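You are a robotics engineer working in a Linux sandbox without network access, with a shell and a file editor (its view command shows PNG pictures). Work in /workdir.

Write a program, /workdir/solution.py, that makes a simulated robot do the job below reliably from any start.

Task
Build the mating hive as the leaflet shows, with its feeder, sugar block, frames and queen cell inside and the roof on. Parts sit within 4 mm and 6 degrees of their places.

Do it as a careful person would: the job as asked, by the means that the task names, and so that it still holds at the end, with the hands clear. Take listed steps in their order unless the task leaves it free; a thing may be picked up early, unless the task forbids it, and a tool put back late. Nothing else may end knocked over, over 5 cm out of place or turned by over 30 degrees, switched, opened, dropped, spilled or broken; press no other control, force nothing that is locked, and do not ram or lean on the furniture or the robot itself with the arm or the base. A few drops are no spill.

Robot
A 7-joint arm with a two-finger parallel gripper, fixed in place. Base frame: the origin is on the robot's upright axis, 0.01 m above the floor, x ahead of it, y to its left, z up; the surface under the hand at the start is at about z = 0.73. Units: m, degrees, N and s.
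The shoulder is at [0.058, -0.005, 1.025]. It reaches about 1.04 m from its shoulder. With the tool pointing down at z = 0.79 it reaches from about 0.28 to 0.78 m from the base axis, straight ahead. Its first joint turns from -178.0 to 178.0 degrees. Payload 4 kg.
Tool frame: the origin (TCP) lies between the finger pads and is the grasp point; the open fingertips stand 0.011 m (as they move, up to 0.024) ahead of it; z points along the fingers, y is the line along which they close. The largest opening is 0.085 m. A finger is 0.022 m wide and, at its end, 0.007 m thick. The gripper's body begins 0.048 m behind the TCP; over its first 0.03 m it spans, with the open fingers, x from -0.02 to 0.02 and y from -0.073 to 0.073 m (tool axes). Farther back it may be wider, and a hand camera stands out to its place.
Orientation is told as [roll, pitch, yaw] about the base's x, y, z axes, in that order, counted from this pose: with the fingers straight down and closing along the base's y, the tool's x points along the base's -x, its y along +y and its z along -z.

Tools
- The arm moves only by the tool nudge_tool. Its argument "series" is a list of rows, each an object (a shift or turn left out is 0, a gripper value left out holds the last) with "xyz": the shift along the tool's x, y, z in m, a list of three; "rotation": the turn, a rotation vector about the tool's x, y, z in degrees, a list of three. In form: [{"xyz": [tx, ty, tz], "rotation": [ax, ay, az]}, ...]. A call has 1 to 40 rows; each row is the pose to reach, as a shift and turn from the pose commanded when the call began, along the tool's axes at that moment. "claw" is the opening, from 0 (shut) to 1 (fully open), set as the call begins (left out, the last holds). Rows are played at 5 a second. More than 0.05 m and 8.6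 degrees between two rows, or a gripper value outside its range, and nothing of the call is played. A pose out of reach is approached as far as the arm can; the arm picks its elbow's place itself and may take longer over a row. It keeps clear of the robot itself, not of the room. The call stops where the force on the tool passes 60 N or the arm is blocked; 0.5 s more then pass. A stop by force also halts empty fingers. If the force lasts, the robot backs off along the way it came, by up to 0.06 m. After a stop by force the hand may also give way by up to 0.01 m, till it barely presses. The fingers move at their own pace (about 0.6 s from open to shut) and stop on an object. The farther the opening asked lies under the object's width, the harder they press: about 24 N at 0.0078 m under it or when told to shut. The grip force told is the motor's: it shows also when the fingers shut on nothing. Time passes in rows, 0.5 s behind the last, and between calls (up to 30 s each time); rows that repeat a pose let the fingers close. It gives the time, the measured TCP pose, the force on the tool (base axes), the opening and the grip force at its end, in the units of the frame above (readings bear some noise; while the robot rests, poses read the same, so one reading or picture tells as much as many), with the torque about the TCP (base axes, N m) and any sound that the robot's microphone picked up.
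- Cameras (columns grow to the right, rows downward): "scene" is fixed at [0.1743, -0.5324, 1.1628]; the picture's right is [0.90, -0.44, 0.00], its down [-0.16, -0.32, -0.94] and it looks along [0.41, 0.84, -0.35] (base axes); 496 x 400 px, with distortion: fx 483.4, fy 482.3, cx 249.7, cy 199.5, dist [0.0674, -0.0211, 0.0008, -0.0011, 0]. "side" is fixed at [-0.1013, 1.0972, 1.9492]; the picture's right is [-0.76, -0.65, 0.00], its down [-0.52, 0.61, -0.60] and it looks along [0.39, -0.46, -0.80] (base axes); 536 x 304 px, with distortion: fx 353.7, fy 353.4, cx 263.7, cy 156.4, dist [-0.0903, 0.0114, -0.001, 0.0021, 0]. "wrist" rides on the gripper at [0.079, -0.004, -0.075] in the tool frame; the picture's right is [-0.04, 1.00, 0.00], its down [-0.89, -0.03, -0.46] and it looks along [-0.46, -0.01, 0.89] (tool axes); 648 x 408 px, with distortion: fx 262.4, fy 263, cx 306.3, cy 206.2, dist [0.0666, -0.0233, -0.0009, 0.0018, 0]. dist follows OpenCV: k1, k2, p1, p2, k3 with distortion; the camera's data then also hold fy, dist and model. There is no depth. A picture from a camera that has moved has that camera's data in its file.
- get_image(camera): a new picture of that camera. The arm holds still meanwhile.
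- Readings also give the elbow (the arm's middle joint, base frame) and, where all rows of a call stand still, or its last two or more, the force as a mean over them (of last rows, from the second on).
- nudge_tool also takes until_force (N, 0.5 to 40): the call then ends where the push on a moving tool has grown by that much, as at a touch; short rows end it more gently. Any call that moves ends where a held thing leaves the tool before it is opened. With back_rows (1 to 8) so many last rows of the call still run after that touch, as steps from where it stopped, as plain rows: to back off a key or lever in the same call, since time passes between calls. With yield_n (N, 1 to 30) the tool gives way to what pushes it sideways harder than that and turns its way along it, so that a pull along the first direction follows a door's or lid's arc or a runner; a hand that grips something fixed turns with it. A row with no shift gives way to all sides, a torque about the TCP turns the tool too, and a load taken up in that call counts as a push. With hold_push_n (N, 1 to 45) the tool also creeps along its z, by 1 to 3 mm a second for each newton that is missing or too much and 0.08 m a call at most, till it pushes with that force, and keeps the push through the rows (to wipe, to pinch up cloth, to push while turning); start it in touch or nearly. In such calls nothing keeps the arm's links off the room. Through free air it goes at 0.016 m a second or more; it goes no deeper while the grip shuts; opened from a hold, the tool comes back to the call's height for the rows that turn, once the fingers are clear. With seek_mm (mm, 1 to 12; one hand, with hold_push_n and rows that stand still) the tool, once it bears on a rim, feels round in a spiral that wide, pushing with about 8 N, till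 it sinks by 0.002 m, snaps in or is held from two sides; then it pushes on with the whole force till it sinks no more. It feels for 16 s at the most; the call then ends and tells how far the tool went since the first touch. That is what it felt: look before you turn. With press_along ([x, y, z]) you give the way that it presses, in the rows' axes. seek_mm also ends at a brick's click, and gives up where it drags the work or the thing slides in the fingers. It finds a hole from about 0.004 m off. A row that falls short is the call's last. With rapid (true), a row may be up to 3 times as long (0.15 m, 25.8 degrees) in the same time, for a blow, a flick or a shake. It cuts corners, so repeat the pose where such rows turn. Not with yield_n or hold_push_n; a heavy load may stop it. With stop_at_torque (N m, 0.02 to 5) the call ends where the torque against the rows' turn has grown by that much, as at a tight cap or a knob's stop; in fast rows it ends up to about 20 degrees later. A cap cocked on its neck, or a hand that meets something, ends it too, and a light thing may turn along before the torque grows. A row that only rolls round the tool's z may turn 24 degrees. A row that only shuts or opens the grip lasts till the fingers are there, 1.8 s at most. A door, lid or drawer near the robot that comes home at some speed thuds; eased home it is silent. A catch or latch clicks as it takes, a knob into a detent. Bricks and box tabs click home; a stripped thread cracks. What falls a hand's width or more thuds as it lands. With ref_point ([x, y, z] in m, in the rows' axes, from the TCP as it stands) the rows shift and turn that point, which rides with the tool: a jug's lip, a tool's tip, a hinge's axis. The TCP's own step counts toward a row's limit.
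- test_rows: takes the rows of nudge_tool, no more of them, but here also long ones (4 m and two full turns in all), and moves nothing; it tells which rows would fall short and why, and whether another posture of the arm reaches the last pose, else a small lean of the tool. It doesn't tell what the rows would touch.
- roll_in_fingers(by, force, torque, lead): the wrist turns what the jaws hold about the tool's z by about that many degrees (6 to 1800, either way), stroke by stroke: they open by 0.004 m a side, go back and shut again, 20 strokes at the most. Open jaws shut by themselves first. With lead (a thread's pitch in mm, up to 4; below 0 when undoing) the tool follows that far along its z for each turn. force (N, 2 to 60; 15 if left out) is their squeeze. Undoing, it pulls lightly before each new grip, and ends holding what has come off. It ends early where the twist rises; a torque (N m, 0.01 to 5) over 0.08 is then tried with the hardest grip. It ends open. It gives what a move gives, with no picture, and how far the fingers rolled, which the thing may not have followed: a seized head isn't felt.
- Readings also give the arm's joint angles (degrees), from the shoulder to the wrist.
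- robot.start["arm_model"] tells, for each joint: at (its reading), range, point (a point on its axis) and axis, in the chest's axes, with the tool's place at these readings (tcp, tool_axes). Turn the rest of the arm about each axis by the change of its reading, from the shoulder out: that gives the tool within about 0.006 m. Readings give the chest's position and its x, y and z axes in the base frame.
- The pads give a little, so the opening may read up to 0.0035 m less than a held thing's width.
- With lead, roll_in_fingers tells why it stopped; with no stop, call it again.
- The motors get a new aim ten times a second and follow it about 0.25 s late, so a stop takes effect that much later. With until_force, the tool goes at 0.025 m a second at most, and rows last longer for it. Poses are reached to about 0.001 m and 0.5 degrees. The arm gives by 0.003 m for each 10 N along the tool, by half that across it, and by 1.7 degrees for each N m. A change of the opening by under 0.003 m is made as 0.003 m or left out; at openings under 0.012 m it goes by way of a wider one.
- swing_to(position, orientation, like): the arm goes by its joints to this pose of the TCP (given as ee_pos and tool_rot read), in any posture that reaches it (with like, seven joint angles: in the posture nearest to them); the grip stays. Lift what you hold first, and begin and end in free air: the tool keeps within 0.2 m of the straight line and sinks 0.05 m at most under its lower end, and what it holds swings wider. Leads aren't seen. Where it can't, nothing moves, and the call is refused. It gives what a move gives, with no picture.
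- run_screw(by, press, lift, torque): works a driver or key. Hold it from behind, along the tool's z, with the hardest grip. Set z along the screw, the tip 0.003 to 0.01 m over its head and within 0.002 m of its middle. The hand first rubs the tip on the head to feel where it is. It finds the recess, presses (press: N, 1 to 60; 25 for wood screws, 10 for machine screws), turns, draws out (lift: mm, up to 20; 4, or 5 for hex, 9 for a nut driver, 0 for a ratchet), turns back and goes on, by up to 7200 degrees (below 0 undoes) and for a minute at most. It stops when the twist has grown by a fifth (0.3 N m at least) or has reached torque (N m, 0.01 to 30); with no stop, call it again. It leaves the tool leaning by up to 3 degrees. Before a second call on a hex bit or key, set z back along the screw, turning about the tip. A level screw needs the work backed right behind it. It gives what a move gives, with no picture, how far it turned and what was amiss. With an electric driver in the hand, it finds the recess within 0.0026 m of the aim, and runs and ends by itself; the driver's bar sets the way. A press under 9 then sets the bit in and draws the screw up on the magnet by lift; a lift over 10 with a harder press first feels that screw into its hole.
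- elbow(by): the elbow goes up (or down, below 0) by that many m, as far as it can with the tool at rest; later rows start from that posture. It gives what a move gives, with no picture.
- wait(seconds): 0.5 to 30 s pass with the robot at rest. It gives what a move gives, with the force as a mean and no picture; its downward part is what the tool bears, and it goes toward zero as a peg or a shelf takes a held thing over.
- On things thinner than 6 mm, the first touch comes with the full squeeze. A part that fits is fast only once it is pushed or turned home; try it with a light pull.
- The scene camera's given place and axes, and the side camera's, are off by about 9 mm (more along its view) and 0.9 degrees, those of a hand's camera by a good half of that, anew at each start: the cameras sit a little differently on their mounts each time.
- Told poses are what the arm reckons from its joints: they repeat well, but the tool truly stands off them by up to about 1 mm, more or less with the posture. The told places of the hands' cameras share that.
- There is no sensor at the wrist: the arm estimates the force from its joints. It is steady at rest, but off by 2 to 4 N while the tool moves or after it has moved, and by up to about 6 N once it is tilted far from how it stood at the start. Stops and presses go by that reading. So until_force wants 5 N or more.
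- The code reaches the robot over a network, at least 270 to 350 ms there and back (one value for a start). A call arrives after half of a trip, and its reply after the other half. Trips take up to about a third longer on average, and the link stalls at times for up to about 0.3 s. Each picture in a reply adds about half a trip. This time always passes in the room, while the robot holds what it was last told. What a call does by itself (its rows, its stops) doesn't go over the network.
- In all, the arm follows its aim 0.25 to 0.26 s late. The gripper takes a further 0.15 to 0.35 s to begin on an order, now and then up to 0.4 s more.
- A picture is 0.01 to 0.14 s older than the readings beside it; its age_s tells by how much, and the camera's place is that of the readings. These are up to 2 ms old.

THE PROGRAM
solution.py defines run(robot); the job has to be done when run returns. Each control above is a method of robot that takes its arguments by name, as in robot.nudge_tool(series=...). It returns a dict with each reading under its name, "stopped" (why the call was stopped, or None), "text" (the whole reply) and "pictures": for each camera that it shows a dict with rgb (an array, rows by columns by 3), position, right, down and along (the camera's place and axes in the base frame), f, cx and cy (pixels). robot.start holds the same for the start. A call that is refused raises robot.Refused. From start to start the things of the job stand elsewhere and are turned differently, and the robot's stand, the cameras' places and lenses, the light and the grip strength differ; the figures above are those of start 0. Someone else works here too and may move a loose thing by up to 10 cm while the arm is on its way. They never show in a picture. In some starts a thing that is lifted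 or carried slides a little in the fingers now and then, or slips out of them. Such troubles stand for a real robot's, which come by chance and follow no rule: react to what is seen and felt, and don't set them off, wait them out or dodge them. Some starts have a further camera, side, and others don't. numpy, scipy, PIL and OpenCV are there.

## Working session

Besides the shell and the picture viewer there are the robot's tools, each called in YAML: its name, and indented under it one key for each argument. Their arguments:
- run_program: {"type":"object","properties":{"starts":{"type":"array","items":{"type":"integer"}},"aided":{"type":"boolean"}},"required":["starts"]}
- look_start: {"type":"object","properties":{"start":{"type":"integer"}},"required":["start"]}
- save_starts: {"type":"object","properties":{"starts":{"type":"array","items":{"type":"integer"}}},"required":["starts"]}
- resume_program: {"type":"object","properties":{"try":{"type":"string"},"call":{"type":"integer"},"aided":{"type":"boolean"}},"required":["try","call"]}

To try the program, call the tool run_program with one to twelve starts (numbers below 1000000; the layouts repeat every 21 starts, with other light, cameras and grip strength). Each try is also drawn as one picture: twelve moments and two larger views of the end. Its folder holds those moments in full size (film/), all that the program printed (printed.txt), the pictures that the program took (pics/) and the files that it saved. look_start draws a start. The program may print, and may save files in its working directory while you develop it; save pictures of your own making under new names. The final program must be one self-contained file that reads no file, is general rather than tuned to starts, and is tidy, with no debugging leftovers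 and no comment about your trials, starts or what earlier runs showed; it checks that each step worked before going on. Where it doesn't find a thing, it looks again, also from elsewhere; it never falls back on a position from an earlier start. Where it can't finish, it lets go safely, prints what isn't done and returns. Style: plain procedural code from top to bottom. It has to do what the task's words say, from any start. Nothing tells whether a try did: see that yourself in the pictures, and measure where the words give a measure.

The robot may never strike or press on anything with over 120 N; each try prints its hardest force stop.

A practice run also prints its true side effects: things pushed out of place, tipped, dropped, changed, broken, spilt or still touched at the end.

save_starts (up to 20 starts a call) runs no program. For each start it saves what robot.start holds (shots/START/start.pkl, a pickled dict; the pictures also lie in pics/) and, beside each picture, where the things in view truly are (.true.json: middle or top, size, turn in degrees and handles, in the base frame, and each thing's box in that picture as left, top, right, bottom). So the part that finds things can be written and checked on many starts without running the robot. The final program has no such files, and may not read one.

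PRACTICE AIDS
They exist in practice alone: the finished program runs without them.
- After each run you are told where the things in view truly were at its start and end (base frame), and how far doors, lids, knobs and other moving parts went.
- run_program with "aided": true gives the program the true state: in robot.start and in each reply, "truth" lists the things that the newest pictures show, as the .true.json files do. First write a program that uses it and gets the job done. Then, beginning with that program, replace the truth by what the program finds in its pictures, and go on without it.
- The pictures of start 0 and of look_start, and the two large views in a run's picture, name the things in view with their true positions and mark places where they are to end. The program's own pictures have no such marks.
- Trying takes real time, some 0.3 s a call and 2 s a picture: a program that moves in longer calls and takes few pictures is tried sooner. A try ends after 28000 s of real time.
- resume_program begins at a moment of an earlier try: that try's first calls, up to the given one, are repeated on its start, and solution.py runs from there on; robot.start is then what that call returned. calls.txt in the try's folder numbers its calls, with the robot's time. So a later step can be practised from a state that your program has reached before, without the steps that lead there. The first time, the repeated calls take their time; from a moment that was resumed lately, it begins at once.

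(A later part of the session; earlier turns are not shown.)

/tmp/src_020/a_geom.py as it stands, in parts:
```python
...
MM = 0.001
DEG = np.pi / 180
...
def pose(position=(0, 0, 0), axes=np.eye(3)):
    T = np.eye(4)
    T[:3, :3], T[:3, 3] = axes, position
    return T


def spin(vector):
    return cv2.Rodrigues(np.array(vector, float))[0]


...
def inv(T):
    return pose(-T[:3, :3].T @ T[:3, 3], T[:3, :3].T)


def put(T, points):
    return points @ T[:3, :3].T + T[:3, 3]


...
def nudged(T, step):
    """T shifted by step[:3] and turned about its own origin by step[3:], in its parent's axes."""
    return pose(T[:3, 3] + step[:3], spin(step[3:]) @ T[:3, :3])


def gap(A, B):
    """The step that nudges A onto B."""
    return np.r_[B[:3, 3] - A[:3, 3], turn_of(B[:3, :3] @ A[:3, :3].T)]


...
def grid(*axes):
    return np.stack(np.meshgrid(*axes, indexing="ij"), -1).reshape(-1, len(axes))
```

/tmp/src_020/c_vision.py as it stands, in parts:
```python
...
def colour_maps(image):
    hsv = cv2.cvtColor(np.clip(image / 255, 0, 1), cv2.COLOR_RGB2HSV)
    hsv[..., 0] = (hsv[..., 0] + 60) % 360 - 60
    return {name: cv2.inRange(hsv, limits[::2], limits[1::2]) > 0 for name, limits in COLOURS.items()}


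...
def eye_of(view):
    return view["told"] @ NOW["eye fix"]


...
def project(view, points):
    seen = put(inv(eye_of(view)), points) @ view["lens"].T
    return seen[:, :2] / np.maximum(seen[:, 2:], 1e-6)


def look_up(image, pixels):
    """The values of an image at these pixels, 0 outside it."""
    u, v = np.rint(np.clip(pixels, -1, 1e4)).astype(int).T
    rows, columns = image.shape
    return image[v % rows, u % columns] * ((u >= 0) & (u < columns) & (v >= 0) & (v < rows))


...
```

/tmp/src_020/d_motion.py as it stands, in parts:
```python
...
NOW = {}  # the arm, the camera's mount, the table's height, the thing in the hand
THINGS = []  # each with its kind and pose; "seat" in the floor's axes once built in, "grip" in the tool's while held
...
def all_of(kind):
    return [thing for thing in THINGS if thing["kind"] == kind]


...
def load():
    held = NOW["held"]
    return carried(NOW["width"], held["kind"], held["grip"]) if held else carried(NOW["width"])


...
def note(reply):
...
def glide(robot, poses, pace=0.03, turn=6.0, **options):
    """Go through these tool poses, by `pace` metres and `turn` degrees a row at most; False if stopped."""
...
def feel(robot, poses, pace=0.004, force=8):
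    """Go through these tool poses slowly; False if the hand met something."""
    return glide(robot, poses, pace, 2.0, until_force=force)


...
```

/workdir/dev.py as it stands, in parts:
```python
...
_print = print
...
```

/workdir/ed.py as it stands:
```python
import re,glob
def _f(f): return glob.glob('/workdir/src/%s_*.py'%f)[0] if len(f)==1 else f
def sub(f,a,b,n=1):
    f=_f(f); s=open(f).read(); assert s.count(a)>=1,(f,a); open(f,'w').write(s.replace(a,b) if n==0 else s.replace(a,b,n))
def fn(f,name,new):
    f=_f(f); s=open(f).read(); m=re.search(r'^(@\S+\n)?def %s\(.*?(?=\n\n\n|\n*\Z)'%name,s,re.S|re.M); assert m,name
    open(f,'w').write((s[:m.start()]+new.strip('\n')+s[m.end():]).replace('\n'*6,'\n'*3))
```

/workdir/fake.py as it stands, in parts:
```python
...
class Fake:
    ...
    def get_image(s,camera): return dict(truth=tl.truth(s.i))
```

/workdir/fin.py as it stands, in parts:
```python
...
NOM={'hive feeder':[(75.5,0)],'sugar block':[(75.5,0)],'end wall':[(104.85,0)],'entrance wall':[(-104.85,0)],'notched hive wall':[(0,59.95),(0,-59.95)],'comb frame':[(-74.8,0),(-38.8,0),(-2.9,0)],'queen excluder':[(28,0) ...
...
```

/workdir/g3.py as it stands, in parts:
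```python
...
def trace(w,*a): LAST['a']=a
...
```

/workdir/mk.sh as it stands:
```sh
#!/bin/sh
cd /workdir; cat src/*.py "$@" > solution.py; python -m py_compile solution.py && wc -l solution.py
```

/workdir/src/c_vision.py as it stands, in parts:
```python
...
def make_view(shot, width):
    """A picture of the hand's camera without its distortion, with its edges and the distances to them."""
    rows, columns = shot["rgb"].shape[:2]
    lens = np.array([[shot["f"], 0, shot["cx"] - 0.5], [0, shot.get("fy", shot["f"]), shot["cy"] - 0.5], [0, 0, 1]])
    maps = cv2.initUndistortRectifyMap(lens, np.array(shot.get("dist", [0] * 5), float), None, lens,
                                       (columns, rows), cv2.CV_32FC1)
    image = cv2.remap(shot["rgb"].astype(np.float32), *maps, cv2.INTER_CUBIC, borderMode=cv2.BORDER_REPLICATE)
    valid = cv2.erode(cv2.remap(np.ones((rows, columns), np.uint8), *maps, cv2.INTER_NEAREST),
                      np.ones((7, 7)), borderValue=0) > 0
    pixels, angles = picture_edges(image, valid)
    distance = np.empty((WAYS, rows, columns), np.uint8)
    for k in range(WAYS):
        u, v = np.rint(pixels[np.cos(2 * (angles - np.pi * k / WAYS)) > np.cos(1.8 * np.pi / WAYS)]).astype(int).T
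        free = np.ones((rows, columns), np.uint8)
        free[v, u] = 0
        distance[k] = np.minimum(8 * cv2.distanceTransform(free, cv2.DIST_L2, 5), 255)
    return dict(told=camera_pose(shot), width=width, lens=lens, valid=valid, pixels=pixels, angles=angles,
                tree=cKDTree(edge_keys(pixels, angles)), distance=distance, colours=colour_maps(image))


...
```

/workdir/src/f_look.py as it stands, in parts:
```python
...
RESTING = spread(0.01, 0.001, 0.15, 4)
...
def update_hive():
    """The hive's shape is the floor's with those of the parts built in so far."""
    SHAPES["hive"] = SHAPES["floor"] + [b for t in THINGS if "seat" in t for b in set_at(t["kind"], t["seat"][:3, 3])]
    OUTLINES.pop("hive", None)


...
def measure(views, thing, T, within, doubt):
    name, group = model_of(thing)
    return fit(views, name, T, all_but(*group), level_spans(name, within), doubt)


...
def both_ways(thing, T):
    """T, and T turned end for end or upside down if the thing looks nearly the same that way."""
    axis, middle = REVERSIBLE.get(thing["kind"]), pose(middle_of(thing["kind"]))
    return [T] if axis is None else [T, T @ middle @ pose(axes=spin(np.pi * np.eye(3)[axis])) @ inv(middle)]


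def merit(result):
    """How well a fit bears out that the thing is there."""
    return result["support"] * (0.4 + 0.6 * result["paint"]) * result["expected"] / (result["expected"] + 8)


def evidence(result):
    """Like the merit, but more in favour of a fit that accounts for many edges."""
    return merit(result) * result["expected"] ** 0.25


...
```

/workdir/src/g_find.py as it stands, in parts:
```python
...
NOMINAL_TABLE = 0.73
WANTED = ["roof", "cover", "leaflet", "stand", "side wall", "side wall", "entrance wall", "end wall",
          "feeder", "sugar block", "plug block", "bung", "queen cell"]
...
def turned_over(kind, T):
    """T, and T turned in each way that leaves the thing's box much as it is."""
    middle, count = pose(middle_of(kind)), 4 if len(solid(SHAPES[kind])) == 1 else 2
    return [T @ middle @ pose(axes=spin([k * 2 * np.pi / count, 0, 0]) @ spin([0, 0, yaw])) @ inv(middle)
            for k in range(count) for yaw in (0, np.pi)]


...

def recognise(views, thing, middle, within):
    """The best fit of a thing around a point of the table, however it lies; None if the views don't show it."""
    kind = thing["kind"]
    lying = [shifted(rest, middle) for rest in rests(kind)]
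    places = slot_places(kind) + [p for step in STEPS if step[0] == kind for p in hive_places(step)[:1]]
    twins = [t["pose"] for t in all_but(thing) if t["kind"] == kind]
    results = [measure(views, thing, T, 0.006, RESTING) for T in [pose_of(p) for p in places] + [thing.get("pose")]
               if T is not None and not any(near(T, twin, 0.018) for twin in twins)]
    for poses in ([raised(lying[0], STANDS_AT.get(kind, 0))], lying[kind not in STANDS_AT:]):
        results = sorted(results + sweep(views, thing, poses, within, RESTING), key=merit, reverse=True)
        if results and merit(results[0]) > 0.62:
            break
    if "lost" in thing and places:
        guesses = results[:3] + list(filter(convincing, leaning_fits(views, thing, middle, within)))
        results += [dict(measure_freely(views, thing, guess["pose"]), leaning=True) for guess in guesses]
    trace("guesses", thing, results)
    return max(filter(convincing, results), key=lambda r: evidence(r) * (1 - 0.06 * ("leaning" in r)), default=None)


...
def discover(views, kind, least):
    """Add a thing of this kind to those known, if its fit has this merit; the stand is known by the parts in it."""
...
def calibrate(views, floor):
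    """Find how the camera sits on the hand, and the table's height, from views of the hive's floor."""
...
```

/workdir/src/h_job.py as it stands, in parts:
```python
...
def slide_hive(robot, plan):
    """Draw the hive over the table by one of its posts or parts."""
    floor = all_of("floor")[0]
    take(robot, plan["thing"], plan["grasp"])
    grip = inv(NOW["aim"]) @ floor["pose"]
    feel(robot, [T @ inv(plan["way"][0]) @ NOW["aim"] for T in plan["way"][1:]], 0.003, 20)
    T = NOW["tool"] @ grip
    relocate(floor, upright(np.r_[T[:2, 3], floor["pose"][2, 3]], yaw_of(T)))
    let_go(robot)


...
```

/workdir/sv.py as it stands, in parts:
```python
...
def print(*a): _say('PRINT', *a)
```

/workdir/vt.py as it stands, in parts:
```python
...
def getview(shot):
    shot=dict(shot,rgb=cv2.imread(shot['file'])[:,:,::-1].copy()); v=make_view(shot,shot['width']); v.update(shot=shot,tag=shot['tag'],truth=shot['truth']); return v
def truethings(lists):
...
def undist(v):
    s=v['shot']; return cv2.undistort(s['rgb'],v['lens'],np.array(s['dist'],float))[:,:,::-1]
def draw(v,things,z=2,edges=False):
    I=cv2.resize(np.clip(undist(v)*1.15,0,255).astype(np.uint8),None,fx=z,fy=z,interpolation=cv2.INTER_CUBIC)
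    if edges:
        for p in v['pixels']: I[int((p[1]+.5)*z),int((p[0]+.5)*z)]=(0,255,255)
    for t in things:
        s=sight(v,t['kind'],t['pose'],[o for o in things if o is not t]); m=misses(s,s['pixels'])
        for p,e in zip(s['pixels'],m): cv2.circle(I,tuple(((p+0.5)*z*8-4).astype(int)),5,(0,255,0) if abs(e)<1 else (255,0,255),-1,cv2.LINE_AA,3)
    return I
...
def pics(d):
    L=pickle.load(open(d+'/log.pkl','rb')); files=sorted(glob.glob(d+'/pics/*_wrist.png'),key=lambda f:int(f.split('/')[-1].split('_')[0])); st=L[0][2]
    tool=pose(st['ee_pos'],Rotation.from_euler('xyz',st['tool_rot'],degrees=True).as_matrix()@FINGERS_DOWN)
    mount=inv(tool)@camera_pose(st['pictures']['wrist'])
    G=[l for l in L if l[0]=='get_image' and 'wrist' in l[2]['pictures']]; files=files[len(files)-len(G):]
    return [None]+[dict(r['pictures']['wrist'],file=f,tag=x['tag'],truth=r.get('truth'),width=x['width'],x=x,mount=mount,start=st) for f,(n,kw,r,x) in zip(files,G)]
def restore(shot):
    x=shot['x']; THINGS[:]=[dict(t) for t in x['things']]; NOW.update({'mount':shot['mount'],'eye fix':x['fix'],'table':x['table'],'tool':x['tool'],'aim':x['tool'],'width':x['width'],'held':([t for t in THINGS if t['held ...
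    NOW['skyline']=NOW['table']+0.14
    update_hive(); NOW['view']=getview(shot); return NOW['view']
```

```bash
cd /workdir && grep -h "KNOWN\|CAL\|guesses \(feeder\|sugar\|bung\|queen\)" runs/021*/trace.txt | cut -c12-130; python - <<'E'
import pickle,numpy as np
np.set_printoptions(precision=4,suppress=True,linewidth=200)
for s,d in (('95','020'),('53','014'),('115','020'),('50','014')):
    L=pickle.load(open('/workdir/runs/%s_start%s/log.pkl'%(d,s),'rb'))
    for i,(n,kw,r,x) in enumerate(L):
        if kw.get('until_force')==20:
            p=L[i-1][2]
            print(s,i,len(kw['series']),np.round(kw['series'][-1]['xyz'],4),np.round(kw['series'][-1]['rotation'],1),'w',r['gripper_width'],'dt %.1f'%(r['t']-p['t']),p['wrist_force'],r.get('wrist_force'),r['moment'],(r.get('stopped') or '')[:30])
E
```

```text
 CAL 83 79 74 74 0 54 81 81 73 84 84 77 85 discord 1.0 [-7.8 -2.1 10.3 -0.3 -0.3 -0.3] z 0.7400
  guesses feeder 0.81 0.79 0.21 0.12 0.10
  guesses sugar block 0.96 0.96 0.06
  guesses bung 0.64 0.10
  guesses queen cell 0.70 0.09 0.07 0.03
 KNOWN 18 []
 CAL 81 84 85 77 0 0 82 81 88 88 88 84 81 discord 0.7 [ 8.2 -0.7  2.5  0.6 -0.1 -0.1] z 0.7314
  guesses feeder 0.96 0.88 0.22 0.19 0.09
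  guesses sugar block 0.96 0.09
  guesses bung 0.70 0.08 0.08 0.06
  guesses queen cell 0.69 0.11 0.06 0.03
 KNOWN 18 [] excluder [-0.6  0.7  0.2  2.2] end wall [-7.9  0.9  0.1  0.1]
 CAL 79 74 82 78 55 81 84 81 83 86 77 74 86 discord 0.7 [ 3.2  4.1 -0.7 -1.0  0.4  0.2] z 0.7424
  guesses feeder 0.95 0.95 0.81 0.81 0.09
  guesses sugar block 0.95 0.95 0.95 0.07 0.05
  guesses bung 0.59 0.34 0.19 0.16 0.04
  guesses queen cell 0.60 0.05 0.04 0.02 0.02
 KNOWN 18 [] feeder [-0.2  0.9 58.9  7.1]
 CAL 81 71 83 76 71 77 85 81 86 75 81 83 84 discord 0.6 [-4.4  1.2 -2.7  0.2 -0.2  0.4] z 0.7483
  guesses feeder 0.96 0.96 0.88 0.87 0.11
  guesses sugar block 0.94 0.44 0.08
  guesses bung 0.63 0.13 0.07 0.05
  guesses queen cell 0.66 0.13 0.04
 KNOWN 18 []
 CAL 84 77 80 69 0 55 79 82 84 83 84 76 86 discord 1.4 [ 0.2  2.8 -2.1 -0.1 -0.4  0.0] z 0.7392
  guesses feeder 0.83 0.83 0.80 0.80 0.61
  guesses sugar block 0.96 0.96 0.30 0.06
  guesses bung 0.73 0.30 0.12 0.08
  guesses queen cell 0.70 0.06
 KNOWN 18 []
 CAL 74 75 82 81 47 60 74 77 83 79 77 80 82 discord 0.7 [-1.8  1.1 -9.0 -0.2 -0.0  0.2] z 0.7398
  guesses feeder 0.86 0.80 0.11 0.10 0.07
  guesses sugar block 0.97 0.12 0.10 0.09 0.07
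  guesses bung 0.72 0.71 0.12 0.09
  guesses queen cell 0.69 0.04
 KNOWN 18 []
95 121 26 [0.0705 0.0299 0.0061] [  3.1  -0.  -35.9] w 0.0272 dt 6.0 [-1.5, 1.0, -0.1] [-0.7, 1.5, -1.2] [0.14, 0.04, -0.16] 
95 200 27 [0.0368 0.0142 0.0033] [-4.8  0.1 53.8] w 0.0092 dt 6.2 [1.1, -0.7, 0.5] [1.6, 0.9, 1.5] [-0.05, 0.37, 0.5] 
95 243 5 [-0.0093 -0.0007  0.    ] [ 0. -0.  9.] w 0.0099 dt 1.7 [0.6, -0.3, -1.0] [1.6, -3.1, 1.4] [0.41, 0.15, 0.62] 
53 122 26 [0.0701 0.0302 0.0063] [  3.2   0.1 -35.9] w 0.0272 dt 6.1 [1.4, -2.7, -1.6] [0.1, 0.5, -1.5] [-0.05, 0.16, -0.44] 
53 186 26 [-0.0776  0.0043  0.    ] [ 0.  0. 18.] w 0.0092 dt 6.2 [0.0, -1.7, 0.5] [4.1, 4.3, -1.9] [0.13, -0.27, 0.52] 
115 524 8 [ 0.0119 -0.0176  0.0001] [0. 0. 0.] w 0.0499 dt 2.5 [-0.3, -0.9, 0.3] [-4.6, -5.6, 2.2] [0.06, -0.2, -0.11] 
115 535 6 [-0.0147  0.0029 -0.    ] [0. 0. 0.] w 0.0499 dt 2.1 [0.0, -0.5, 0.0] [7.3, -1.2, 1.8] [0.2, -0.3, -0.1] 
50 121 7 [ 0.0154 -0.0103 -0.    ] [-0.  0. -9.] w 0.0276 dt 2.2 [-2.5, -2.7, 1.1] [2.4, 0.3, 0.0] [0.29, 0.5, -0.58] 
```

```bash
cd /workdir && cat > q3.py <<'E'
from vt import *
import vt,re; vt.trace=lambda *a:None
from multiprocessing import Pool
def one(d):
    P=pics(d); out=[]
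    for kind,k in re.findall(r'confirm (feeder|side wall|cover) .* pic (\d+)',open(d+'/trace.txt').read()):
        k=int(k)
        if k+1>=len(P): continue
        restore(P[k+1]); v=getview(P[k]); NOW['held']=None
        c=[t for t in THINGS if t['kind']==kind and 'seat' not in t]
        for t in c:
            r=[measure([v],t,g,0.008,RESTING) for g in both_ways(t,t['pose'])]
            if r[0]['support']>0.6: out.append((kind,d[-3:],k,r[0]['support'],r[0]['expected'],r[1]['support'],r[1]['expected'],merit(r[0])-merit(r[1])))
    return out
if __name__=='__main__':
    R=sum(Pool(2).map(one,sys.argv[1:]),[])
    for kind in ('feeder','side wall','cover'):
        A=np.array([r[3:] for r in R if r[0]==kind])
        add=(A[:,0]-.35)*A[:,1]/((A[:,2]-.35)*A[:,3])
        print(kind,len(A),'merit margin',np.sort(A[:,4])[:7],np.median(A[:,4]).round(2),'\n   additive ratio',np.sort(add)[:7],np.median(add).round(2),'E ratio',np.percentile(A[:,1]/A[:,3],[0,50,100]))
E
python q3.py $(ls -d runs/020* runs/017* runs/015* | grep -v start98)
```

```text
feeder 40 merit margin [-0.23 -0.22 -0.2  -0.2  -0.19 -0.17 -0.16] -0.07 
   additive ratio [0.86 0.93 0.97 1.01 1.02 1.03 1.05] 1.27 E ratio [1.31 1.51 1.64]
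side wall 118 merit margin [-0.    0.    0.    0.    0.05  0.06  0.06] 0.19 
   additive ratio [1.   1.   1.   1.   1.1  1.1  1.12] 1.59 E ratio [0.89 1.   1.09]
cover 38 merit margin [0.12 0.13 0.14 0.14 0.15 0.16 0.16] 0.17 
   additive ratio [1.26 1.27 1.28 1.29 1.29 1.3  1.3 ] 1.34 E ratio [0.98 1.   1.01]
```

```bash
cd /workdir && cat > q4.py <<'E'
from vt import *
import vt,re; vt.trace=lambda *a:None
R=[]
for d in sys.argv[1:]:
    P=pics(d)
    for k in re.findall(r'confirm feeder .* pic (\d+)',open(d+'/trace.txt').read())[:1]:
        k=int(k); restore(P[k+1]); v=getview(P[k]); NOW['held']=None
        t=all_of('feeder')[0]; r=measure([v],t,t['pose'],0.008,RESTING)
        g=undist(v).astype(float)[...,1]
        inner=look_up(g,project(v,put(r['pose'],grid(np.linspace(-15,15,7),np.linspace(-34,34,13),[58])*MM)))
        u,w=project(v,put(r['pose'],np.array([[0,0,0.04]])))[0].astype(int)
        I=np.pad(draw(v,[dict(kind='feeder',pose=r['pose'])],z=2),((200,200),(200,200),(0,0)))[2*w+60:2*w+340,2*u+80:2*u+320]
        R.append((r['support'],np.percentile(inner,10)/np.percentile(inner,90),I))
R.sort(key=lambda r:r[0])
print(np.array([r[:2] for r in R]).T)
cv2.imwrite('v/a.png',np.hstack([r[2] for r in R[:5]]))
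E
python q4.py $(ls -d runs/020* runs/017* runs/015* | grep -v start98)
```

```text
[[0.73 0.76 0.77 0.78 0.8  0.8  0.81 0.81 0.83 0.83 0.83 0.84 0.84 0.85 0.87 0.89 0.9  0.9  0.9  0.91 0.91 0.91 0.92 0.92 0.92 0.94 0.94 0.95 0.96 0.96 0.97 0.97 0.98
  0.98]
 [0.61 0.71 0.6  0.32 0.48 0.41 0.52 0.71 0.39 0.59 0.43 0.74 0.49 0.67 0.5  0.41 0.56 0.54 0.56 0.57 0.54 0.44 0.63 0.46 0.65 0.63 0.6  0.49 0.65 0.35 0.49 0.62 0.59
  0.55]]
```

View /workdir/v/a.png

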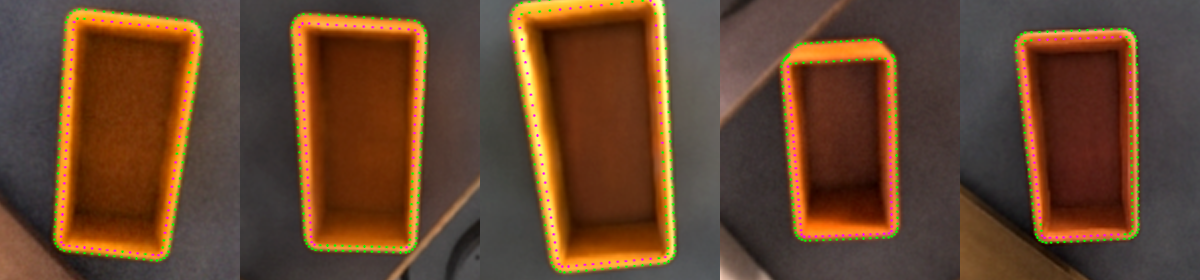

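```bash
cd /workdir && cp /tmp/src_020/f_look.py /tmp/src_020/b_models.py src/ && python - <<'E'
from ed import *
sub('c','''distance=distance, colours=colour_maps(image))''','''distance=distance, colours=colour_maps(image),
                light=image.mean(2))''')
sub('g','''def recognise(views''','''def hollowness(views, T):
    """How much darker than its rim the mouth of a feeder at T looks, in the views that face it."""
    rim, mouth = (put(T, grid([-x, x], range(-24, 25, 6), [58]) * MM) for x in (22, 7))
    return sum((0.88 * look_up(view["light"], project(view, rim)) - look_up(view["light"], project(view, mouth))).sum()
               for view in views if put(inv(T), eye_of(view)[:3, 3])[2] > 0.1)


def recognise(views''')
sub('g','''    return max(filter(convincing, results), key=lambda r: evidence(r) * (1 - 0.06 * ("leaning" in r)), default=None)
''','''    best = max(filter(convincing, results), key=lambda r: evidence(r) * (1 - 0.06 * ("leaning" in r)), default=None)
    if best and kind == "feeder":
        best["pose"] = max(turned_over(kind, best["pose"])[::4], key=lambda T: hollowness(views, T))
    return best
''')
E
cat > q4.py <<'E'
from vt import *
import vt,re; vt.trace=lambda *a:None
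R=[]
for d in sys.argv[1:]:
    P=pics(d); restore(P[11]); T=all_of('feeder')[0]['pose']; a=[]
    for k in range(1,11):
        v=getview(P[k]); rim, mouth = (look_up(v['light'],project(v,put(T, grid([-x, x], range(-24, 25, 6), [58]) * MM))).mean() for x in (22, 7))
        a.append((rim,mouth))
    a=np.array(a); R.append((a[:,1].sum()/a[:,0].sum(),d[-3:],(a[:,1]/(a[:,0]+1e-9)).round(2)))
R.sort(key=lambda r:-r[0])
for r in R[:6]: print(*r)
print(np.array([r[0] for r in R]))
E
python q4.py $(ls -d runs/020* runs/017* runs/015* | grep -v start98)
```

```text
Traceback (most recent call last):
  File "/workdir/q4.py", line 5, in <module>
    P=pics(d); restore(P[11]); T=all_of('feeder')[0]['pose']; a=[]
                       ~^^^^
IndexError: list index out of range
```

```bash
cd /workdir && python q4.py $(ls -d runs/020* runs/017* runs/015* | grep -v "start98\|start59")
```

```text
Traceback (most recent call last):
  File "/workdir/q4.py", line 5, in <module>
    P=pics(d); restore(P[11]); T=all_of('feeder')[0]['pose']; a=[]
                                 ~~~~~~~~~~~~~~~~^^^
IndexError: list index out of range
```

```bash
cd /workdir && sed -i 's/restore(P\[11\]); T=/restore(P[int(re.findall(r"confirm feeder .* pic (\\d+)",open(d+"\/trace.txt").read())[0])]); T=/' q4.py && python q4.py $(ls -d runs/020* runs/017* runs/015* | grep -v "start98\|start59")
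```

```text
0.70131135 115 [0.   0.   0.74 0.41 0.71 0.   1.03 0.91 0.   0.  ]
0.62266326 t78 [1.4  0.89 0.38 0.66 1.24 0.59 1.08 0.4  0.49 0.  ]
0.5636063 t66 [1.19 0.46 0.49 0.   0.   0.47 0.5  0.71 0.   0.  ]
0.54337317 t75 [0.   0.   0.49 0.38 0.94 0.   0.   0.79 0.28 0.87]
0.539451 t63 [0.   1.51 0.4  0.37 0.46 0.37 0.86 0.49 0.   0.  ]
0.5191396 t79 [0.   0.   0.37 0.35 0.65 0.31 0.87 0.   0.71 0.67]
[0.7  0.62 0.56 0.54 0.54 0.52 0.5  0.5  0.49 0.49 0.48 0.47 0.47 0.47 0.47 0.47 0.46 0.46 0.45 0.45 0.44 0.44 0.44 0.44 0.42 0.42 0.4  0.38 0.37 0.37 0.36 0.34 0.33
 0.3 ]
```

```bash
cd /workdir && grep -h "guesses \(end\|ent\|side\)" runs/021_start120/trace.txt | cut -c12-130; grep -h -m3 "confirm end wall\|track end wall\|gripped end" runs/017_start78/trace.txt runs/015_start57/trace.txt; cat > q5.py <<'E'
from vt import *
import vt,re
d='runs/021_start120'; P=pics(d); restore(P[13])
V=[getview(p) for p in P[1:]]
TT=truethings([p['truth'] for p in P[1:]]); THINGS[:]=[dict(kind=t['kind'],pose=t['pose']) for t in TT if t['kind']!='leaflet']; update_hive()
vt.trace=lambda *a:None
calibrate(V,all_of('floor')[0])
t=all_of('end wall')[0]
for dy in (-12,-8,-4,0,4,8,12):
    r=measure(V,t,t['pose']@pose([0,dy*MM,0]),0.001,RESTING); print(dy,(inv(t['pose'])@r['pose'])[:3,3]*1e3,'%.3f %d %.2f %.3f'%(r['support'],r['expected'],r['paint'],evidence(r)))
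E
python q5.py
```

```text
  guesses side wall 0.88 0.88 0.83 0.82 0.60
  guesses side wall 0.86 0.85 0.85 0.55 0.55
  guesses entrance wall 0.85 0.85 0.85 0.85 0.85
  guesses end wall 0.80 0.78 0.59 0.50 0.48
  83  222.8   confirm end wall 0.97/73/1.00 [-0.2  0.0  0.6  0.0 -0.0 -0.1] pic 29
  86  228.0   track end wall 0.98/66/1.00 [-0.6  0.1  0.2  0.0 -0.0  0.0] pic 30
  89  233.7   gripped end wall 0.98/46/1.00 [ 0.1 -0.1 -0.0  0.0 -0.2  0.0] pic 31
  87  231.6   confirm end wall 0.95/65/1.00 [ 0.0  0.1  1.3  0.0  0.0 -0.1] pic 29
  90  236.6   track end wall 0.98/62/1.00 [ 0.2 -0.3  0.4  0.0  0.0 -0.0] pic 30
  93  242.4   gripped end wall 0.88/59/0.87 [ 0.5 -0.1 -0.0  0.0 -0.0  0.0] pic 31
-12 [ 0.81 -9.19  0.1 ] 0.568 213 0.90 1.971
-8 [ 0.83 -9.14  0.1 ] 0.572 214 0.91 1.998
-4 [ 0.82 -4.63  0.1 ] 0.596 220 0.96 2.164
0 [0.75 1.21 0.09] 0.954 230 1.00 3.593
4 [0.75 1.22 0.08] 0.954 230 1.00 3.593
8 [0.82 7.9  0.09] 0.640 251 0.91 2.331
12 [ 0.83 12.89  0.09] 0.558 267 0.84 1.983
```

```bash
cd /workdir && cat > q5.py <<'E'
from vt import *
import vt,re
d='runs/021_start120'; P=pics(d); restore(P[13])
V=[getview(p) for p in P[1:]]
TT=truethings([p['truth'] for p in P[1:]]); THINGS[:]=[dict(kind=t['kind'],pose=t['pose']) for t in TT if t['kind']=='floor']; update_hive()
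W=[t for t in TT if t['kind']=='end wall'][0]
def tr(w,*a):
    if w=='guesses' and a[0]['kind']=='end wall':
        for r in a[1]: print((inv(W['pose'])@r['pose'])[:3,3]*1e3,'%.3f %d %.2f %.3f %.2f'%(r['support'],r['expected'],r['paint'],evidence(r),merit(r)))
vt.trace=tr
calibrate(V,all_of('floor')[0]); NOW['bearing']=0
for k in WANTED[:8]: discover(V,k,0.5)
print((inv(W['pose'])@all_of('end wall')[0]['pose'])[:3,3]*1e3)
print([[t['centre'] for t in p['truth'] if t['name']=='end wall'] for p in P[1:4]])
E
python q5.py
```

```text
[-118.12 -287.36   -4.42] 0.758 100 0.93 2.129 0.67
[0.8  7.88 0.09] 0.641 245 0.91 2.320 0.59
[ 0.85 11.61  0.09] 0.564 260 0.86 2.008 0.50
[-621.53   43.42   -1.05] 0.784 180 0.41 1.781 0.49
[-569.25  -24.13   -1.78] 0.806 302 0.32 1.942 0.47
[-637.48   -3.5    -1.3 ] 0.697 156 0.48 1.607 0.45
[-572.99   28.77   -1.54] 0.698 145 0.40 1.465 0.42
[80.65 12.38  0.26] 0.879 239 0.03 1.405 0.36
[80.65 12.39  0.26] 0.878 239 0.03 1.402 0.36
[-558.85  -32.59   -2.48] 0.423 137 0.13 0.656 0.19
[-365.71  -98.72    0.99] 0.248 392 0.30 0.625 0.14
[-366.21  -53.85    0.29] 0.176 463 0.17 0.401 0.09
[-221.8   -56.32    7.92] 0.170 412 0.04 0.317 0.07
[-288.18 -109.86    0.2 ] 0.117 347 0.29 0.283 0.07
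[-542.2  -296.34    0.33] 0.056 26 0.19 0.050 0.02
[0.8  7.88 0.09]
[[[0.706, 0.202, 0.789]], [[0.706, 0.202, 0.789]], [[0.706, 0.202, 0.789]]]
```

```bash
cd /workdir && python - <<'E'
from ed import *
sub('g','results = [measure(views, thing, T, 0.006, RESTING) for T in','results = [measure(views, thing, T, 0.014, RESTING) for T in')
E
python q5.py | head -3
cat > sl_lab.py <<'E'


def _rel(robot):
    T = {}
    for cam in ('wrist', 'scene'):
        T.update({t['name']: t for t in robot.get_image(camera=cam)['truth']})
        if all(k in T for k in ('hive floor', 'hive feeder', 'sugar block')): break
    if 'hive floor' not in T: return None
    f = T['hive floor']; a = np.radians(f['yaw']); R = np.array([[np.cos(a), np.sin(a)], [-np.sin(a), np.cos(a)]])
    return [(k, (R @ (np.array(T[k]['centre'][:2]) - f['centre'][:2]) * 1e3 - [15.75 + 75.5, 0])) for k in ('hive feeder', 'sugar block') if k in T], f['tilt'], f['centre'], f['yaw']
def run(robot):
    NOW.update({"held": None, "eye fix": np.eye(4), "table": NOMINAL_TABLE}); note(robot.start); NOW['aim'] = A = NOW['tool']
    B = A @ pose([0.0368, 0.0142, 0.0033], spin(np.array([-4.8, 0.1, 53.8]) * DEG))
    _print('start', _rel(robot))
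    for k in range(1, 4):
        glide(robot, [nudged(A, gap(A, B) * k / 3)], PACE, PACE / 0.0015, until_force=20); _print(k, _rel(robot), NOW['force'])
E
cat sl_lab.py > /tmp/x.py; echo "PACE=0.003" >> /tmp/x.py; ./mk.sh dev.py /tmp/x.py
```

```text
[0.74 1.21 0.09] 0.958 228 1.00 3.599 0.93
[0.74 1.21 0.09] 0.958 228 1.00 3.599 0.93
[80.65 12.38  0.26] 0.878 239 0.03 1.402 0.36
1986 solution.py
```

resume_program:
  try: "020_start95"
  call: 199
  aided: true

```text
start 95: the program ran to its end; ended at 484 s after 7 calls; force stops 0; side effects: nuc side1 is still touched; picture: runs/022_start95/film.png
truly, at the start (base frame, m): hive floor middle [0.77, 0.055, 0.796], turned -177.0 degrees; notched hive wall middle [0.673, 0.388, 0.793], turned 98.0 degrees; notched hive wall middle [0.717, 0.394, 0.793], turned 98.0 degrees; entrance wall middle [0.55, 0.471, 0.793], turned 98.0 degrees; end wall middle [0.561, 0.392, 0.793], turned 98.0 degrees; comb frame middle [0.555, 0.432, 0.787], turned 98.0 degrees; comb frame middle [0.567, 0.353, 0.787], turned 98.0 degrees; comb frame middle [0.578, 0.273, 0.787], turned 98.0 degrees; queen excluder middle [0.572, 0.313, 0.787], turned 98.0 degrees; hive feeder middle [0.714, -0.109, 0.764], turned -70.0 degrees; sugar block middle [0.574, -0.072, 0.771], turned 16.0 degrees; inner cover middle [0.608, -0.318, 0.746], turned -89.0 degrees; queen cell middle [0.486, -0.018, 0.756], turned 16.0 degrees; feed hole bung middle [0.552, 0.086, 0.773], turned 122.0 degrees; hive roof middle [0.81, -0.367, 0.767], turned 105.0 degrees; plug block middle [0.534, 0.087, 0.752], turned -3.0 degrees
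truly, at the end (base frame, m): hive floor middle [0.74, 0.05, 0.796], turned 166.0 degrees; notched hive wall middle [0.74, 0.112, 0.801], turned 165.0 degrees; notched hive wall middle [0.717, 0.394, 0.793], turned 98.0 degrees; entrance wall middle [0.827, 0.029, 0.801], turned -14.0 degrees; end wall middle [0.624, 0.079, 0.801], turned -14.0 degrees; comb frame middle [0.555, 0.432, 0.787], turned 98.0 degrees; comb frame middle [0.567, 0.353, 0.787], turned 98.0 degrees; comb frame middle [0.578, 0.273, 0.787], turned 98.0 degrees; queen excluder middle [0.572, 0.313, 0.787], turned 98.0 degrees; hive feeder middle [0.653, 0.071, 0.78], turned -14.0 degrees; sugar block middle [0.653, 0.067, 0.791], turned -14.0 degrees; inner cover middle [0.608, -0.318, 0.746], turned -89.0 degrees; queen cell middle [0.486, -0.018, 0.756], turned 16.0 degrees; feed hole bung middle [0.552, 0.086, 0.773], turned 122.0 degrees; hive roof middle [0.81, -0.367, 0.767], turned 105.0 degrees; plug block middle [0.534, 0.087, 0.752], turned -3.0 degrees
start ([('hive feeder', array([-0.0, -0.2])), ('sugar block', array([-0.2,  1.2]))], 0, [0.752, 0.063, 0.796], -142.0)
1 ([('hive feeder', array([-1.2,  1.4])), ('sugar block', array([-1.4,  3.6]))], 0, [0.751, 0.054, 0.796], -158.0) [-0.5 -0.9  2.4]
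2 ([('hive feeder', array([-0.9,  1.7])), ('sugar block', array([-2.7,  4.8]))], 0, [0.747, 0.05, 0.796], -176.0) [-2.2 -0.6  1.1]
3 ([('hive feeder', array([-0.8,  0.9])), ('sugar block', array([-2.7,  4.6]))], 0, [0.74, 0.05, 0.796], 166.0) [-1.2  1.0 -0.6]
```

```bash
cd /workdir && cat sl_lab.py > /tmp/x.py; echo "PACE=0.0008" >> /tmp/x.py; ./mk.sh dev.py /tmp/x.py
```

```text
1986 solution.py
```

resume_program:
  try: "020_start95"
  call: 199
  aided: true

```text
start 95: the program ran to its end; ended at 498 s after 7 calls; force stops 0; side effects: nuc side1 is still touched; picture: runs/023_start95/film.png
truly, at the start (base frame, m): hive floor middle [0.77, 0.055, 0.796], turned -177.0 degrees; notched hive wall middle [0.673, 0.388, 0.793], turned 98.0 degrees; notched hive wall middle [0.717, 0.394, 0.793], turned 98.0 degrees; entrance wall middle [0.55, 0.471, 0.793], turned 98.0 degrees; end wall middle [0.561, 0.392, 0.793], turned 98.0 degrees; comb frame middle [0.555, 0.432, 0.787], turned 98.0 degrees; comb frame middle [0.567, 0.353, 0.787], turned 98.0 degrees; comb frame middle [0.578, 0.273, 0.787], turned 98.0 degrees; queen excluder middle [0.572, 0.313, 0.787], turned 98.0 degrees; hive feeder middle [0.714, -0.109, 0.764], turned -70.0 degrees; sugar block middle [0.574, -0.072, 0.771], turned 16.0 degrees; inner cover middle [0.608, -0.318, 0.746], turned -89.0 degrees; queen cell middle [0.486, -0.018, 0.756], turned 16.0 degrees; feed hole bung middle [0.552, 0.086, 0.773], turned 122.0 degrees; hive roof middle [0.81, -0.367, 0.767], turned 105.0 degrees; plug block middle [0.534, 0.087, 0.752], turned -3.0 degrees
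truly, at the end (base frame, m): hive floor middle [0.743, 0.05, 0.796], turned 168.0 degrees; notched hive wall middle [0.739, 0.111, 0.801], turned 168.0 degrees; notched hive wall middle [0.717, 0.394, 0.793], turned 98.0 degrees; entrance wall middle [0.831, 0.032, 0.801], turned -12.0 degrees; end wall middle [0.625, 0.073, 0.801], turned -12.0 degrees; comb frame middle [0.555, 0.432, 0.787], turned 98.0 degrees; comb frame middle [0.567, 0.353, 0.787], turned 98.0 degrees; comb frame middle [0.578, 0.273, 0.787], turned 98.0 degrees; queen excluder middle [0.572, 0.313, 0.787], turned 98.0 degrees; hive feeder middle [0.654, 0.066, 0.78], turned -12.0 degrees; sugar block middle [0.655, 0.062, 0.791], turned -12.0 degrees; inner cover middle [0.608, -0.318, 0.746], turned -89.0 degrees; queen cell middle [0.486, -0.018, 0.756], turned 16.0 degrees; feed hole bung middle [0.552, 0.086, 0.773], turned 122.0 degrees; hive roof middle [0.81, -0.367, 0.767], turned 105.0 degrees; plug block middle [0.534, 0.087, 0.752], turned -3.0 degrees
start ([('hive feeder', array([-0.0, -0.2])), ('sugar block', array([-0.2,  1.2]))], 0, [0.752, 0.063, 0.796], -142.0)
1 ([('hive feeder', array([-0.0,  1.6])), ('sugar block', array([-1.0,  4.3]))], 0, [0.754, 0.056, 0.796], -155.0) [0.4 0.6 1.9]
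2 ([('hive feeder', array([-1.8,  1.2])), ('sugar block', array([-3.4,  5.4]))], 0, [0.748, 0.049, 0.796], -175.0) [ 0.1 -1.1 -0.3]
3 ([('hive feeder', array([-0.9,  2.9])), ('sugar block', array([-2.7,  6.6]))], 0, [0.743, 0.05, 0.796], 168.0) [ 0.9 -1.0  0.9]
```

```bash
cd /workdir && python - <<'E'
s=open('sl_lab.py').read()
s=s[:s.index("    for k in range(1, 4)")]+'''    for T in (B, A, B):
        glide(robot, [T], 0.012, 6); _print(_rel(robot), NOW['force'])
'''
open('/tmp/x.py','w').write(s)
E
./mk.sh dev.py /tmp/x.py
```

```text
1985 solution.py
```

resume_program:
  try: "020_start95"
  call: 199
  aided: true

```text
start 95: the program ran to its end; ended at 485 s after 7 calls; force stops 0; side effects: nuc side1 is still touched; picture: runs/024_start95/film.png
truly, at the start (base frame, m): hive floor middle [0.77, 0.055, 0.796], turned -177.0 degrees; notched hive wall middle [0.673, 0.388, 0.793], turned 98.0 degrees; notched hive wall middle [0.717, 0.394, 0.793], turned 98.0 degrees; entrance wall middle [0.55, 0.471, 0.793], turned 98.0 degrees; end wall middle [0.561, 0.392, 0.793], turned 98.0 degrees; comb frame middle [0.555, 0.432, 0.787], turned 98.0 degrees; comb frame middle [0.567, 0.353, 0.787], turned 98.0 degrees; comb frame middle [0.578, 0.273, 0.787], turned 98.0 degrees; queen excluder middle [0.572, 0.313, 0.787], turned 98.0 degrees; hive feeder middle [0.714, -0.109, 0.764], turned -70.0 degrees; sugar block middle [0.574, -0.072, 0.771], turned 16.0 degrees; inner cover middle [0.608, -0.318, 0.746], turned -89.0 degrees; queen cell middle [0.486, -0.018, 0.756], turned 16.0 degrees; feed hole bung middle [0.552, 0.086, 0.773], turned 122.0 degrees; hive roof middle [0.81, -0.367, 0.767], turned 105.0 degrees;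 plug block middle [0.534, 0.087, 0.752], turned -3.0 degrees
truly, at the end (base frame, m): hive floor middle [0.741, 0.05, 0.796], turned 166.0 degrees; notched hive wall middle [0.74, 0.112, 0.801], turned 166.0 degrees; notched hive wall middle [0.717, 0.394, 0.793], turned 98.0 degrees; entrance wall middle [0.828, 0.028, 0.801], turned -14.0 degrees; end wall middle [0.623, 0.078, 0.801], turned -13.0 degrees; comb frame middle [0.555, 0.432, 0.787], turned 98.0 degrees; comb frame middle [0.567, 0.353, 0.787], turned 98.0 degrees; comb frame middle [0.578, 0.273, 0.787], turned 98.0 degrees; queen excluder middle [0.572, 0.313, 0.787], turned 98.0 degrees; hive feeder middle [0.652, 0.07, 0.78], turned -13.0 degrees; sugar block middle [0.652, 0.069, 0.791], turned -13.0 degrees; inner cover middle [0.608, -0.318, 0.746], turned -89.0 degrees; queen cell middle [0.486, -0.018, 0.756], turned 16.0 degrees; feed hole bung middle [0.552, 0.086, 0.773], turned 122.0 degrees; hive roof middle [0.81, -0.367, 0.767], turned 105.0 degrees; plug block middle [0.534, 0.087, 0.752], turned -3.0 degrees
start ([('hive feeder', array([-0.0, -0.2])), ('sugar block', array([-0.2,  1.2]))], 0, [0.752, 0.063, 0.796], -142.0)
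([('hive feeder', array([-0.1,  2.1])), ('sugar block', array([-0.3,  3.1]))], 0, [0.741, 0.049, 0.796], 166.0) [-0.6 -1.2 -1.2]
([('hive feeder', array([-0.8,  0.2])), ('sugar block', array([-1.1,  1.5]))], 0, [0.749, 0.06, 0.796], -145.0) [-0.2  1.9 -0.5]
([('hive feeder', array([-0.1,  2.1])), ('sugar block', array([-0.3,  3.1]))], 0, [0.741, 0.05, 0.796], 166.0) [-0.5  0.8  0.2]
```

```bash
cd /workdir && python - <<'E'
from ed import *
sub('h','''    feel(robot, [T @ inv(plan["way"][0]) @ NOW["aim"] for T in plan["way"][1:]], 0.003, 20)''','''    glide(robot, [T @ inv(plan["way"][0]) @ NOW["aim"] for T in plan["way"][1:]], pace=0.012)''')
sub('h','''"""Draw the hive over the table by one of its posts or parts."""''','''"""Draw the hive over the table by one of its posts or parts, in one smooth stroke so that it doesn't judder."""''')
import pickle,numpy as np
L=pickle.load(open('/workdir/runs/017_start78/log.pkl','rb'))
last=None
for i,(n,kw,r,x) in enumerate(L):
    if n=='get_image':
        T={t['name']:t for t in r['truth']}
        if 'hive floor' in T and i>330:
            f=T['hive floor']; a=np.radians(f['yaw']); R=np.array([[np.cos(a),np.sin(a)],[-np.sin(a),np.cos(a)]])
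            o=[(k[-5:],np.round(R@(np.array(T[k]['centre'][:2])-f['centre'][:2])*1e3-[15.75,0],1).tolist(),T[k]['tilt']) for k in ('inner cover','feed hole bung','queen cell','end wall','entrance wall') if k in T]
            if o!=last: print(i,o)
            last=o
E
python - <<'E'
import pickle,numpy as np,glob,collections
exec(open('/workdir/fin.py').read().split('for d in')[0])
S=collections.defaultdict(list)
for d in glob.glob('/workdir/runs/01[457]*')+glob.glob('/workdir/runs/020*'):
    L=pickle.load(open(d+'/log.pkl','rb')); last={}
    for i,(n,kw,r,x) in enumerate(L):
        if n=='get_image' and r.get('truth'):
            F=[t for t in r['truth'] if t['name']=='hive floor']
            if not F: continue
            f=F[0]; a=np.radians(f['yaw']); R=np.array([[np.cos(a),np.sin(a)],[-np.sin(a),np.cos(a)]])
            for t in r['truth']:
                if t['name'] in NOM:
                    p=R@(np.array(t['centre'][:2])-f['centre'][:2])*1e3-[15.75,0]
                    for k,q in enumerate(NOM[t['name']]):
                        if np.hypot(*(p-q))<5: last[t['name'],k]=p-q
    for k,v in last.items(): S[k].append(v)
for k,v in S.items(): print(k,np.mean(v,0).round(1),np.std(v,0).round(1),np.abs(v).max(0).round(1))
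E
```

```text
332 [('cover', [-349.5, 224.0], 0), (' bung', [-124.5, 261.7], 0), (' cell', [107.0, 222.6], 0), (' wall', [105.1, 0.7], 0), (' wall', [-104.4, 0.2], 0)]
365 [('cover', [-46.4, 36.5], 0), (' bung', [-124.5, 261.7], 0), (' cell', [107.0, 222.6], 0), (' wall', [105.1, 0.7], 0), (' wall', [-104.4, 0.2], 0)]
369 [('cover', [0.3, 1.0], 0), (' bung', [-124.5, 261.7], 0), (' cell', [107.0, 222.6], 0), (' wall', [105.1, 0.7], 0), (' wall', [-104.4, 0.2], 0)]
377 [('cover', [1.4, 0.1], 0), (' bung', [-124.5, 261.7], 0), (' cell', [107.0, 222.6], 0), (' wall', [105.1, 0.7], 0), (' wall', [-104.4, 0.2], 0)]
384 [('cover', [1.4, 0.1], 0), (' bung', [-124.5, 261.7], 0), (' cell', [107.0, 222.6], 0), (' wall', [105.1, 0.7], 0), (' wall', [-104.3, -0.8], 0)]
399 [('cover', [1.4, 0.1], 0), (' bung', [71.7, 1.7], 0), (' cell', [107.0, 222.6], 0), (' wall', [105.1, 0.7], 0), (' wall', [-104.3, -0.8], 0)]
402 [('cover', [1.4, 0.1], 0), (' bung', [72.8, 0.8], 0), (' cell', [107.0, 222.6], 0), (' wall', [105.1, 0.7], 0), (' wall', [-104.3, -0.8], 0)]
405 [('cover', [1.4, 0.1], 0), (' bung', [72.9, -0.2], 0), (' cell', [107.0, 222.6], 0), (' wall', [105.1, 0.7], 0), (' wall', [-104.3, -0.8], 0)]
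411 [('cover', [1.4, 0.1], 2), (' bung', [72.8, 0.8], 1), (' cell', [107.0, 222.6], 0), (' wall', [105.1, 0.7], 0), (' wall', [-104.3, -0.8], 0)]
414 [('cover', [1.4, 0.1], 2), (' bung', [75.9, 0.2], 0), (' cell', [107.0, 222.6], 0), (' wall', [105.1, 0.7], 0), (' wall', [-104.3, -0.8], 0)]
417 [('cover', [1.4, 0.1], 2), (' bung', [74.9, 0.1], 0), (' cell', [107.0, 222.6], 0), (' wall', [105.1, 0.7], 0), (' wall', [-104.3, -0.8], 0)]
421 [('cover', [3.2, 1.3], 2), (' bung', [74.8, 1.0], 0), (' cell', [107.0, 222.6], 0), (' wall', [105.1, 0.7], 0), (' wall', [-104.3, -0.8], 0)]
424 [('cover', [3.2, 1.3], 2), (' bung', [75.8, 1.2], 1), (' cell', [107.0, 222.6], 0), (' wall', [105.1, 0.7], 0), (' wall', [-104.3, -0.8], 0)]
427 [('cover', [3.2, 1.3], 2), (' bung', [74.9, 0.1], 0), (' cell', [107.0, 222.6], 0), (' wall', [105.1, 0.7], 0), (' wall', [-104.3, -0.8], 0)]
429 [('cover', [3.4, 0.3], 2), (' bung', [74.9, 0.1], 0), (' cell', [107.0, 222.6], 0), (' wall', [105.1, 0.7], 0), (' wall', [-104.3, -0.8], 0)]
442 [('cover', [2.5, -0.8], 2), (' bung', [75.0, -0.9], 2), (' cell', [107.0, 222.6], 0), (' wall', [105.2, -0.3], 0), (' wall', [-104.3, -0.8], 0)]
455 [('cover', [2.5, -0.8], 2), (' bung', [75.0, -0.9], 2), (' cell', [106.9, 223.6], 0), (' wall', [105.2, -0.3], 0), (' wall', [-104.3, -0.8], 0)]
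458 [('cover', [2.5, -0.8], 2), (' bung', [75.0, -0.9], 2), (' cell', [-53.1, 0.5], 1), (' wall', [105.2, -0.3], 0), (' wall', [-104.3, -0.8], 0)]
471 [('cover', [2.5, -0.8], 2), (' bung', [75.0, -0.9], 2), (' cell', [-53.1, 0.5], 2), (' wall', [105.2, -0.3], 0), (' wall', [-104.3, -0.8], 0)]
('hive feeder', 0) [0.2 0.4] [0.7 0.8] [2.1 2.2]
('sugar block', 0) [0.  0.4] [1.  1.3] [2.7 4.4]
('end wall', 0) [0.3 0.4] [0.6 0.8] [1.7 2.1]
('entrance wall', 0) [-0.1 -0.3] [0.5 0.8] [1.3 1.6]
('notched hive wall', 0) [-0.2  0.3] [0.6 0.5] [1.4 1.2]
('notched hive wall', 1) [-0. -0.] [0.5 0.7] [1.3 1.4]
('comb frame', 0) [-0.6  0.1] [0.6 1.1] [1.8 2.3]
('comb frame', 1) [-0.4 -0. ] [0.6 0.8] [1.7 1.8]
('comb frame', 2) [-0.7  0.1] [0.6 0.9] [1.9 2.3]
('queen excluder', 0) [0.  0.2] [0.6 1. ] [1.6 2.2]
('inner cover', 0) [-0.2  0.1] [0.8 0.7] [2.5 1.4]
('feed hole bung', 0) [-0.1  0.2] [0.8 1.1] [3.2 2.7]
('queen cell', 0) [-0.1  0.1] [1.1 0.8] [4.1 1.5]
('hive roof', 0) [ 0.2 -0. ] [0.7 1.1] [1.9 1.9]
```

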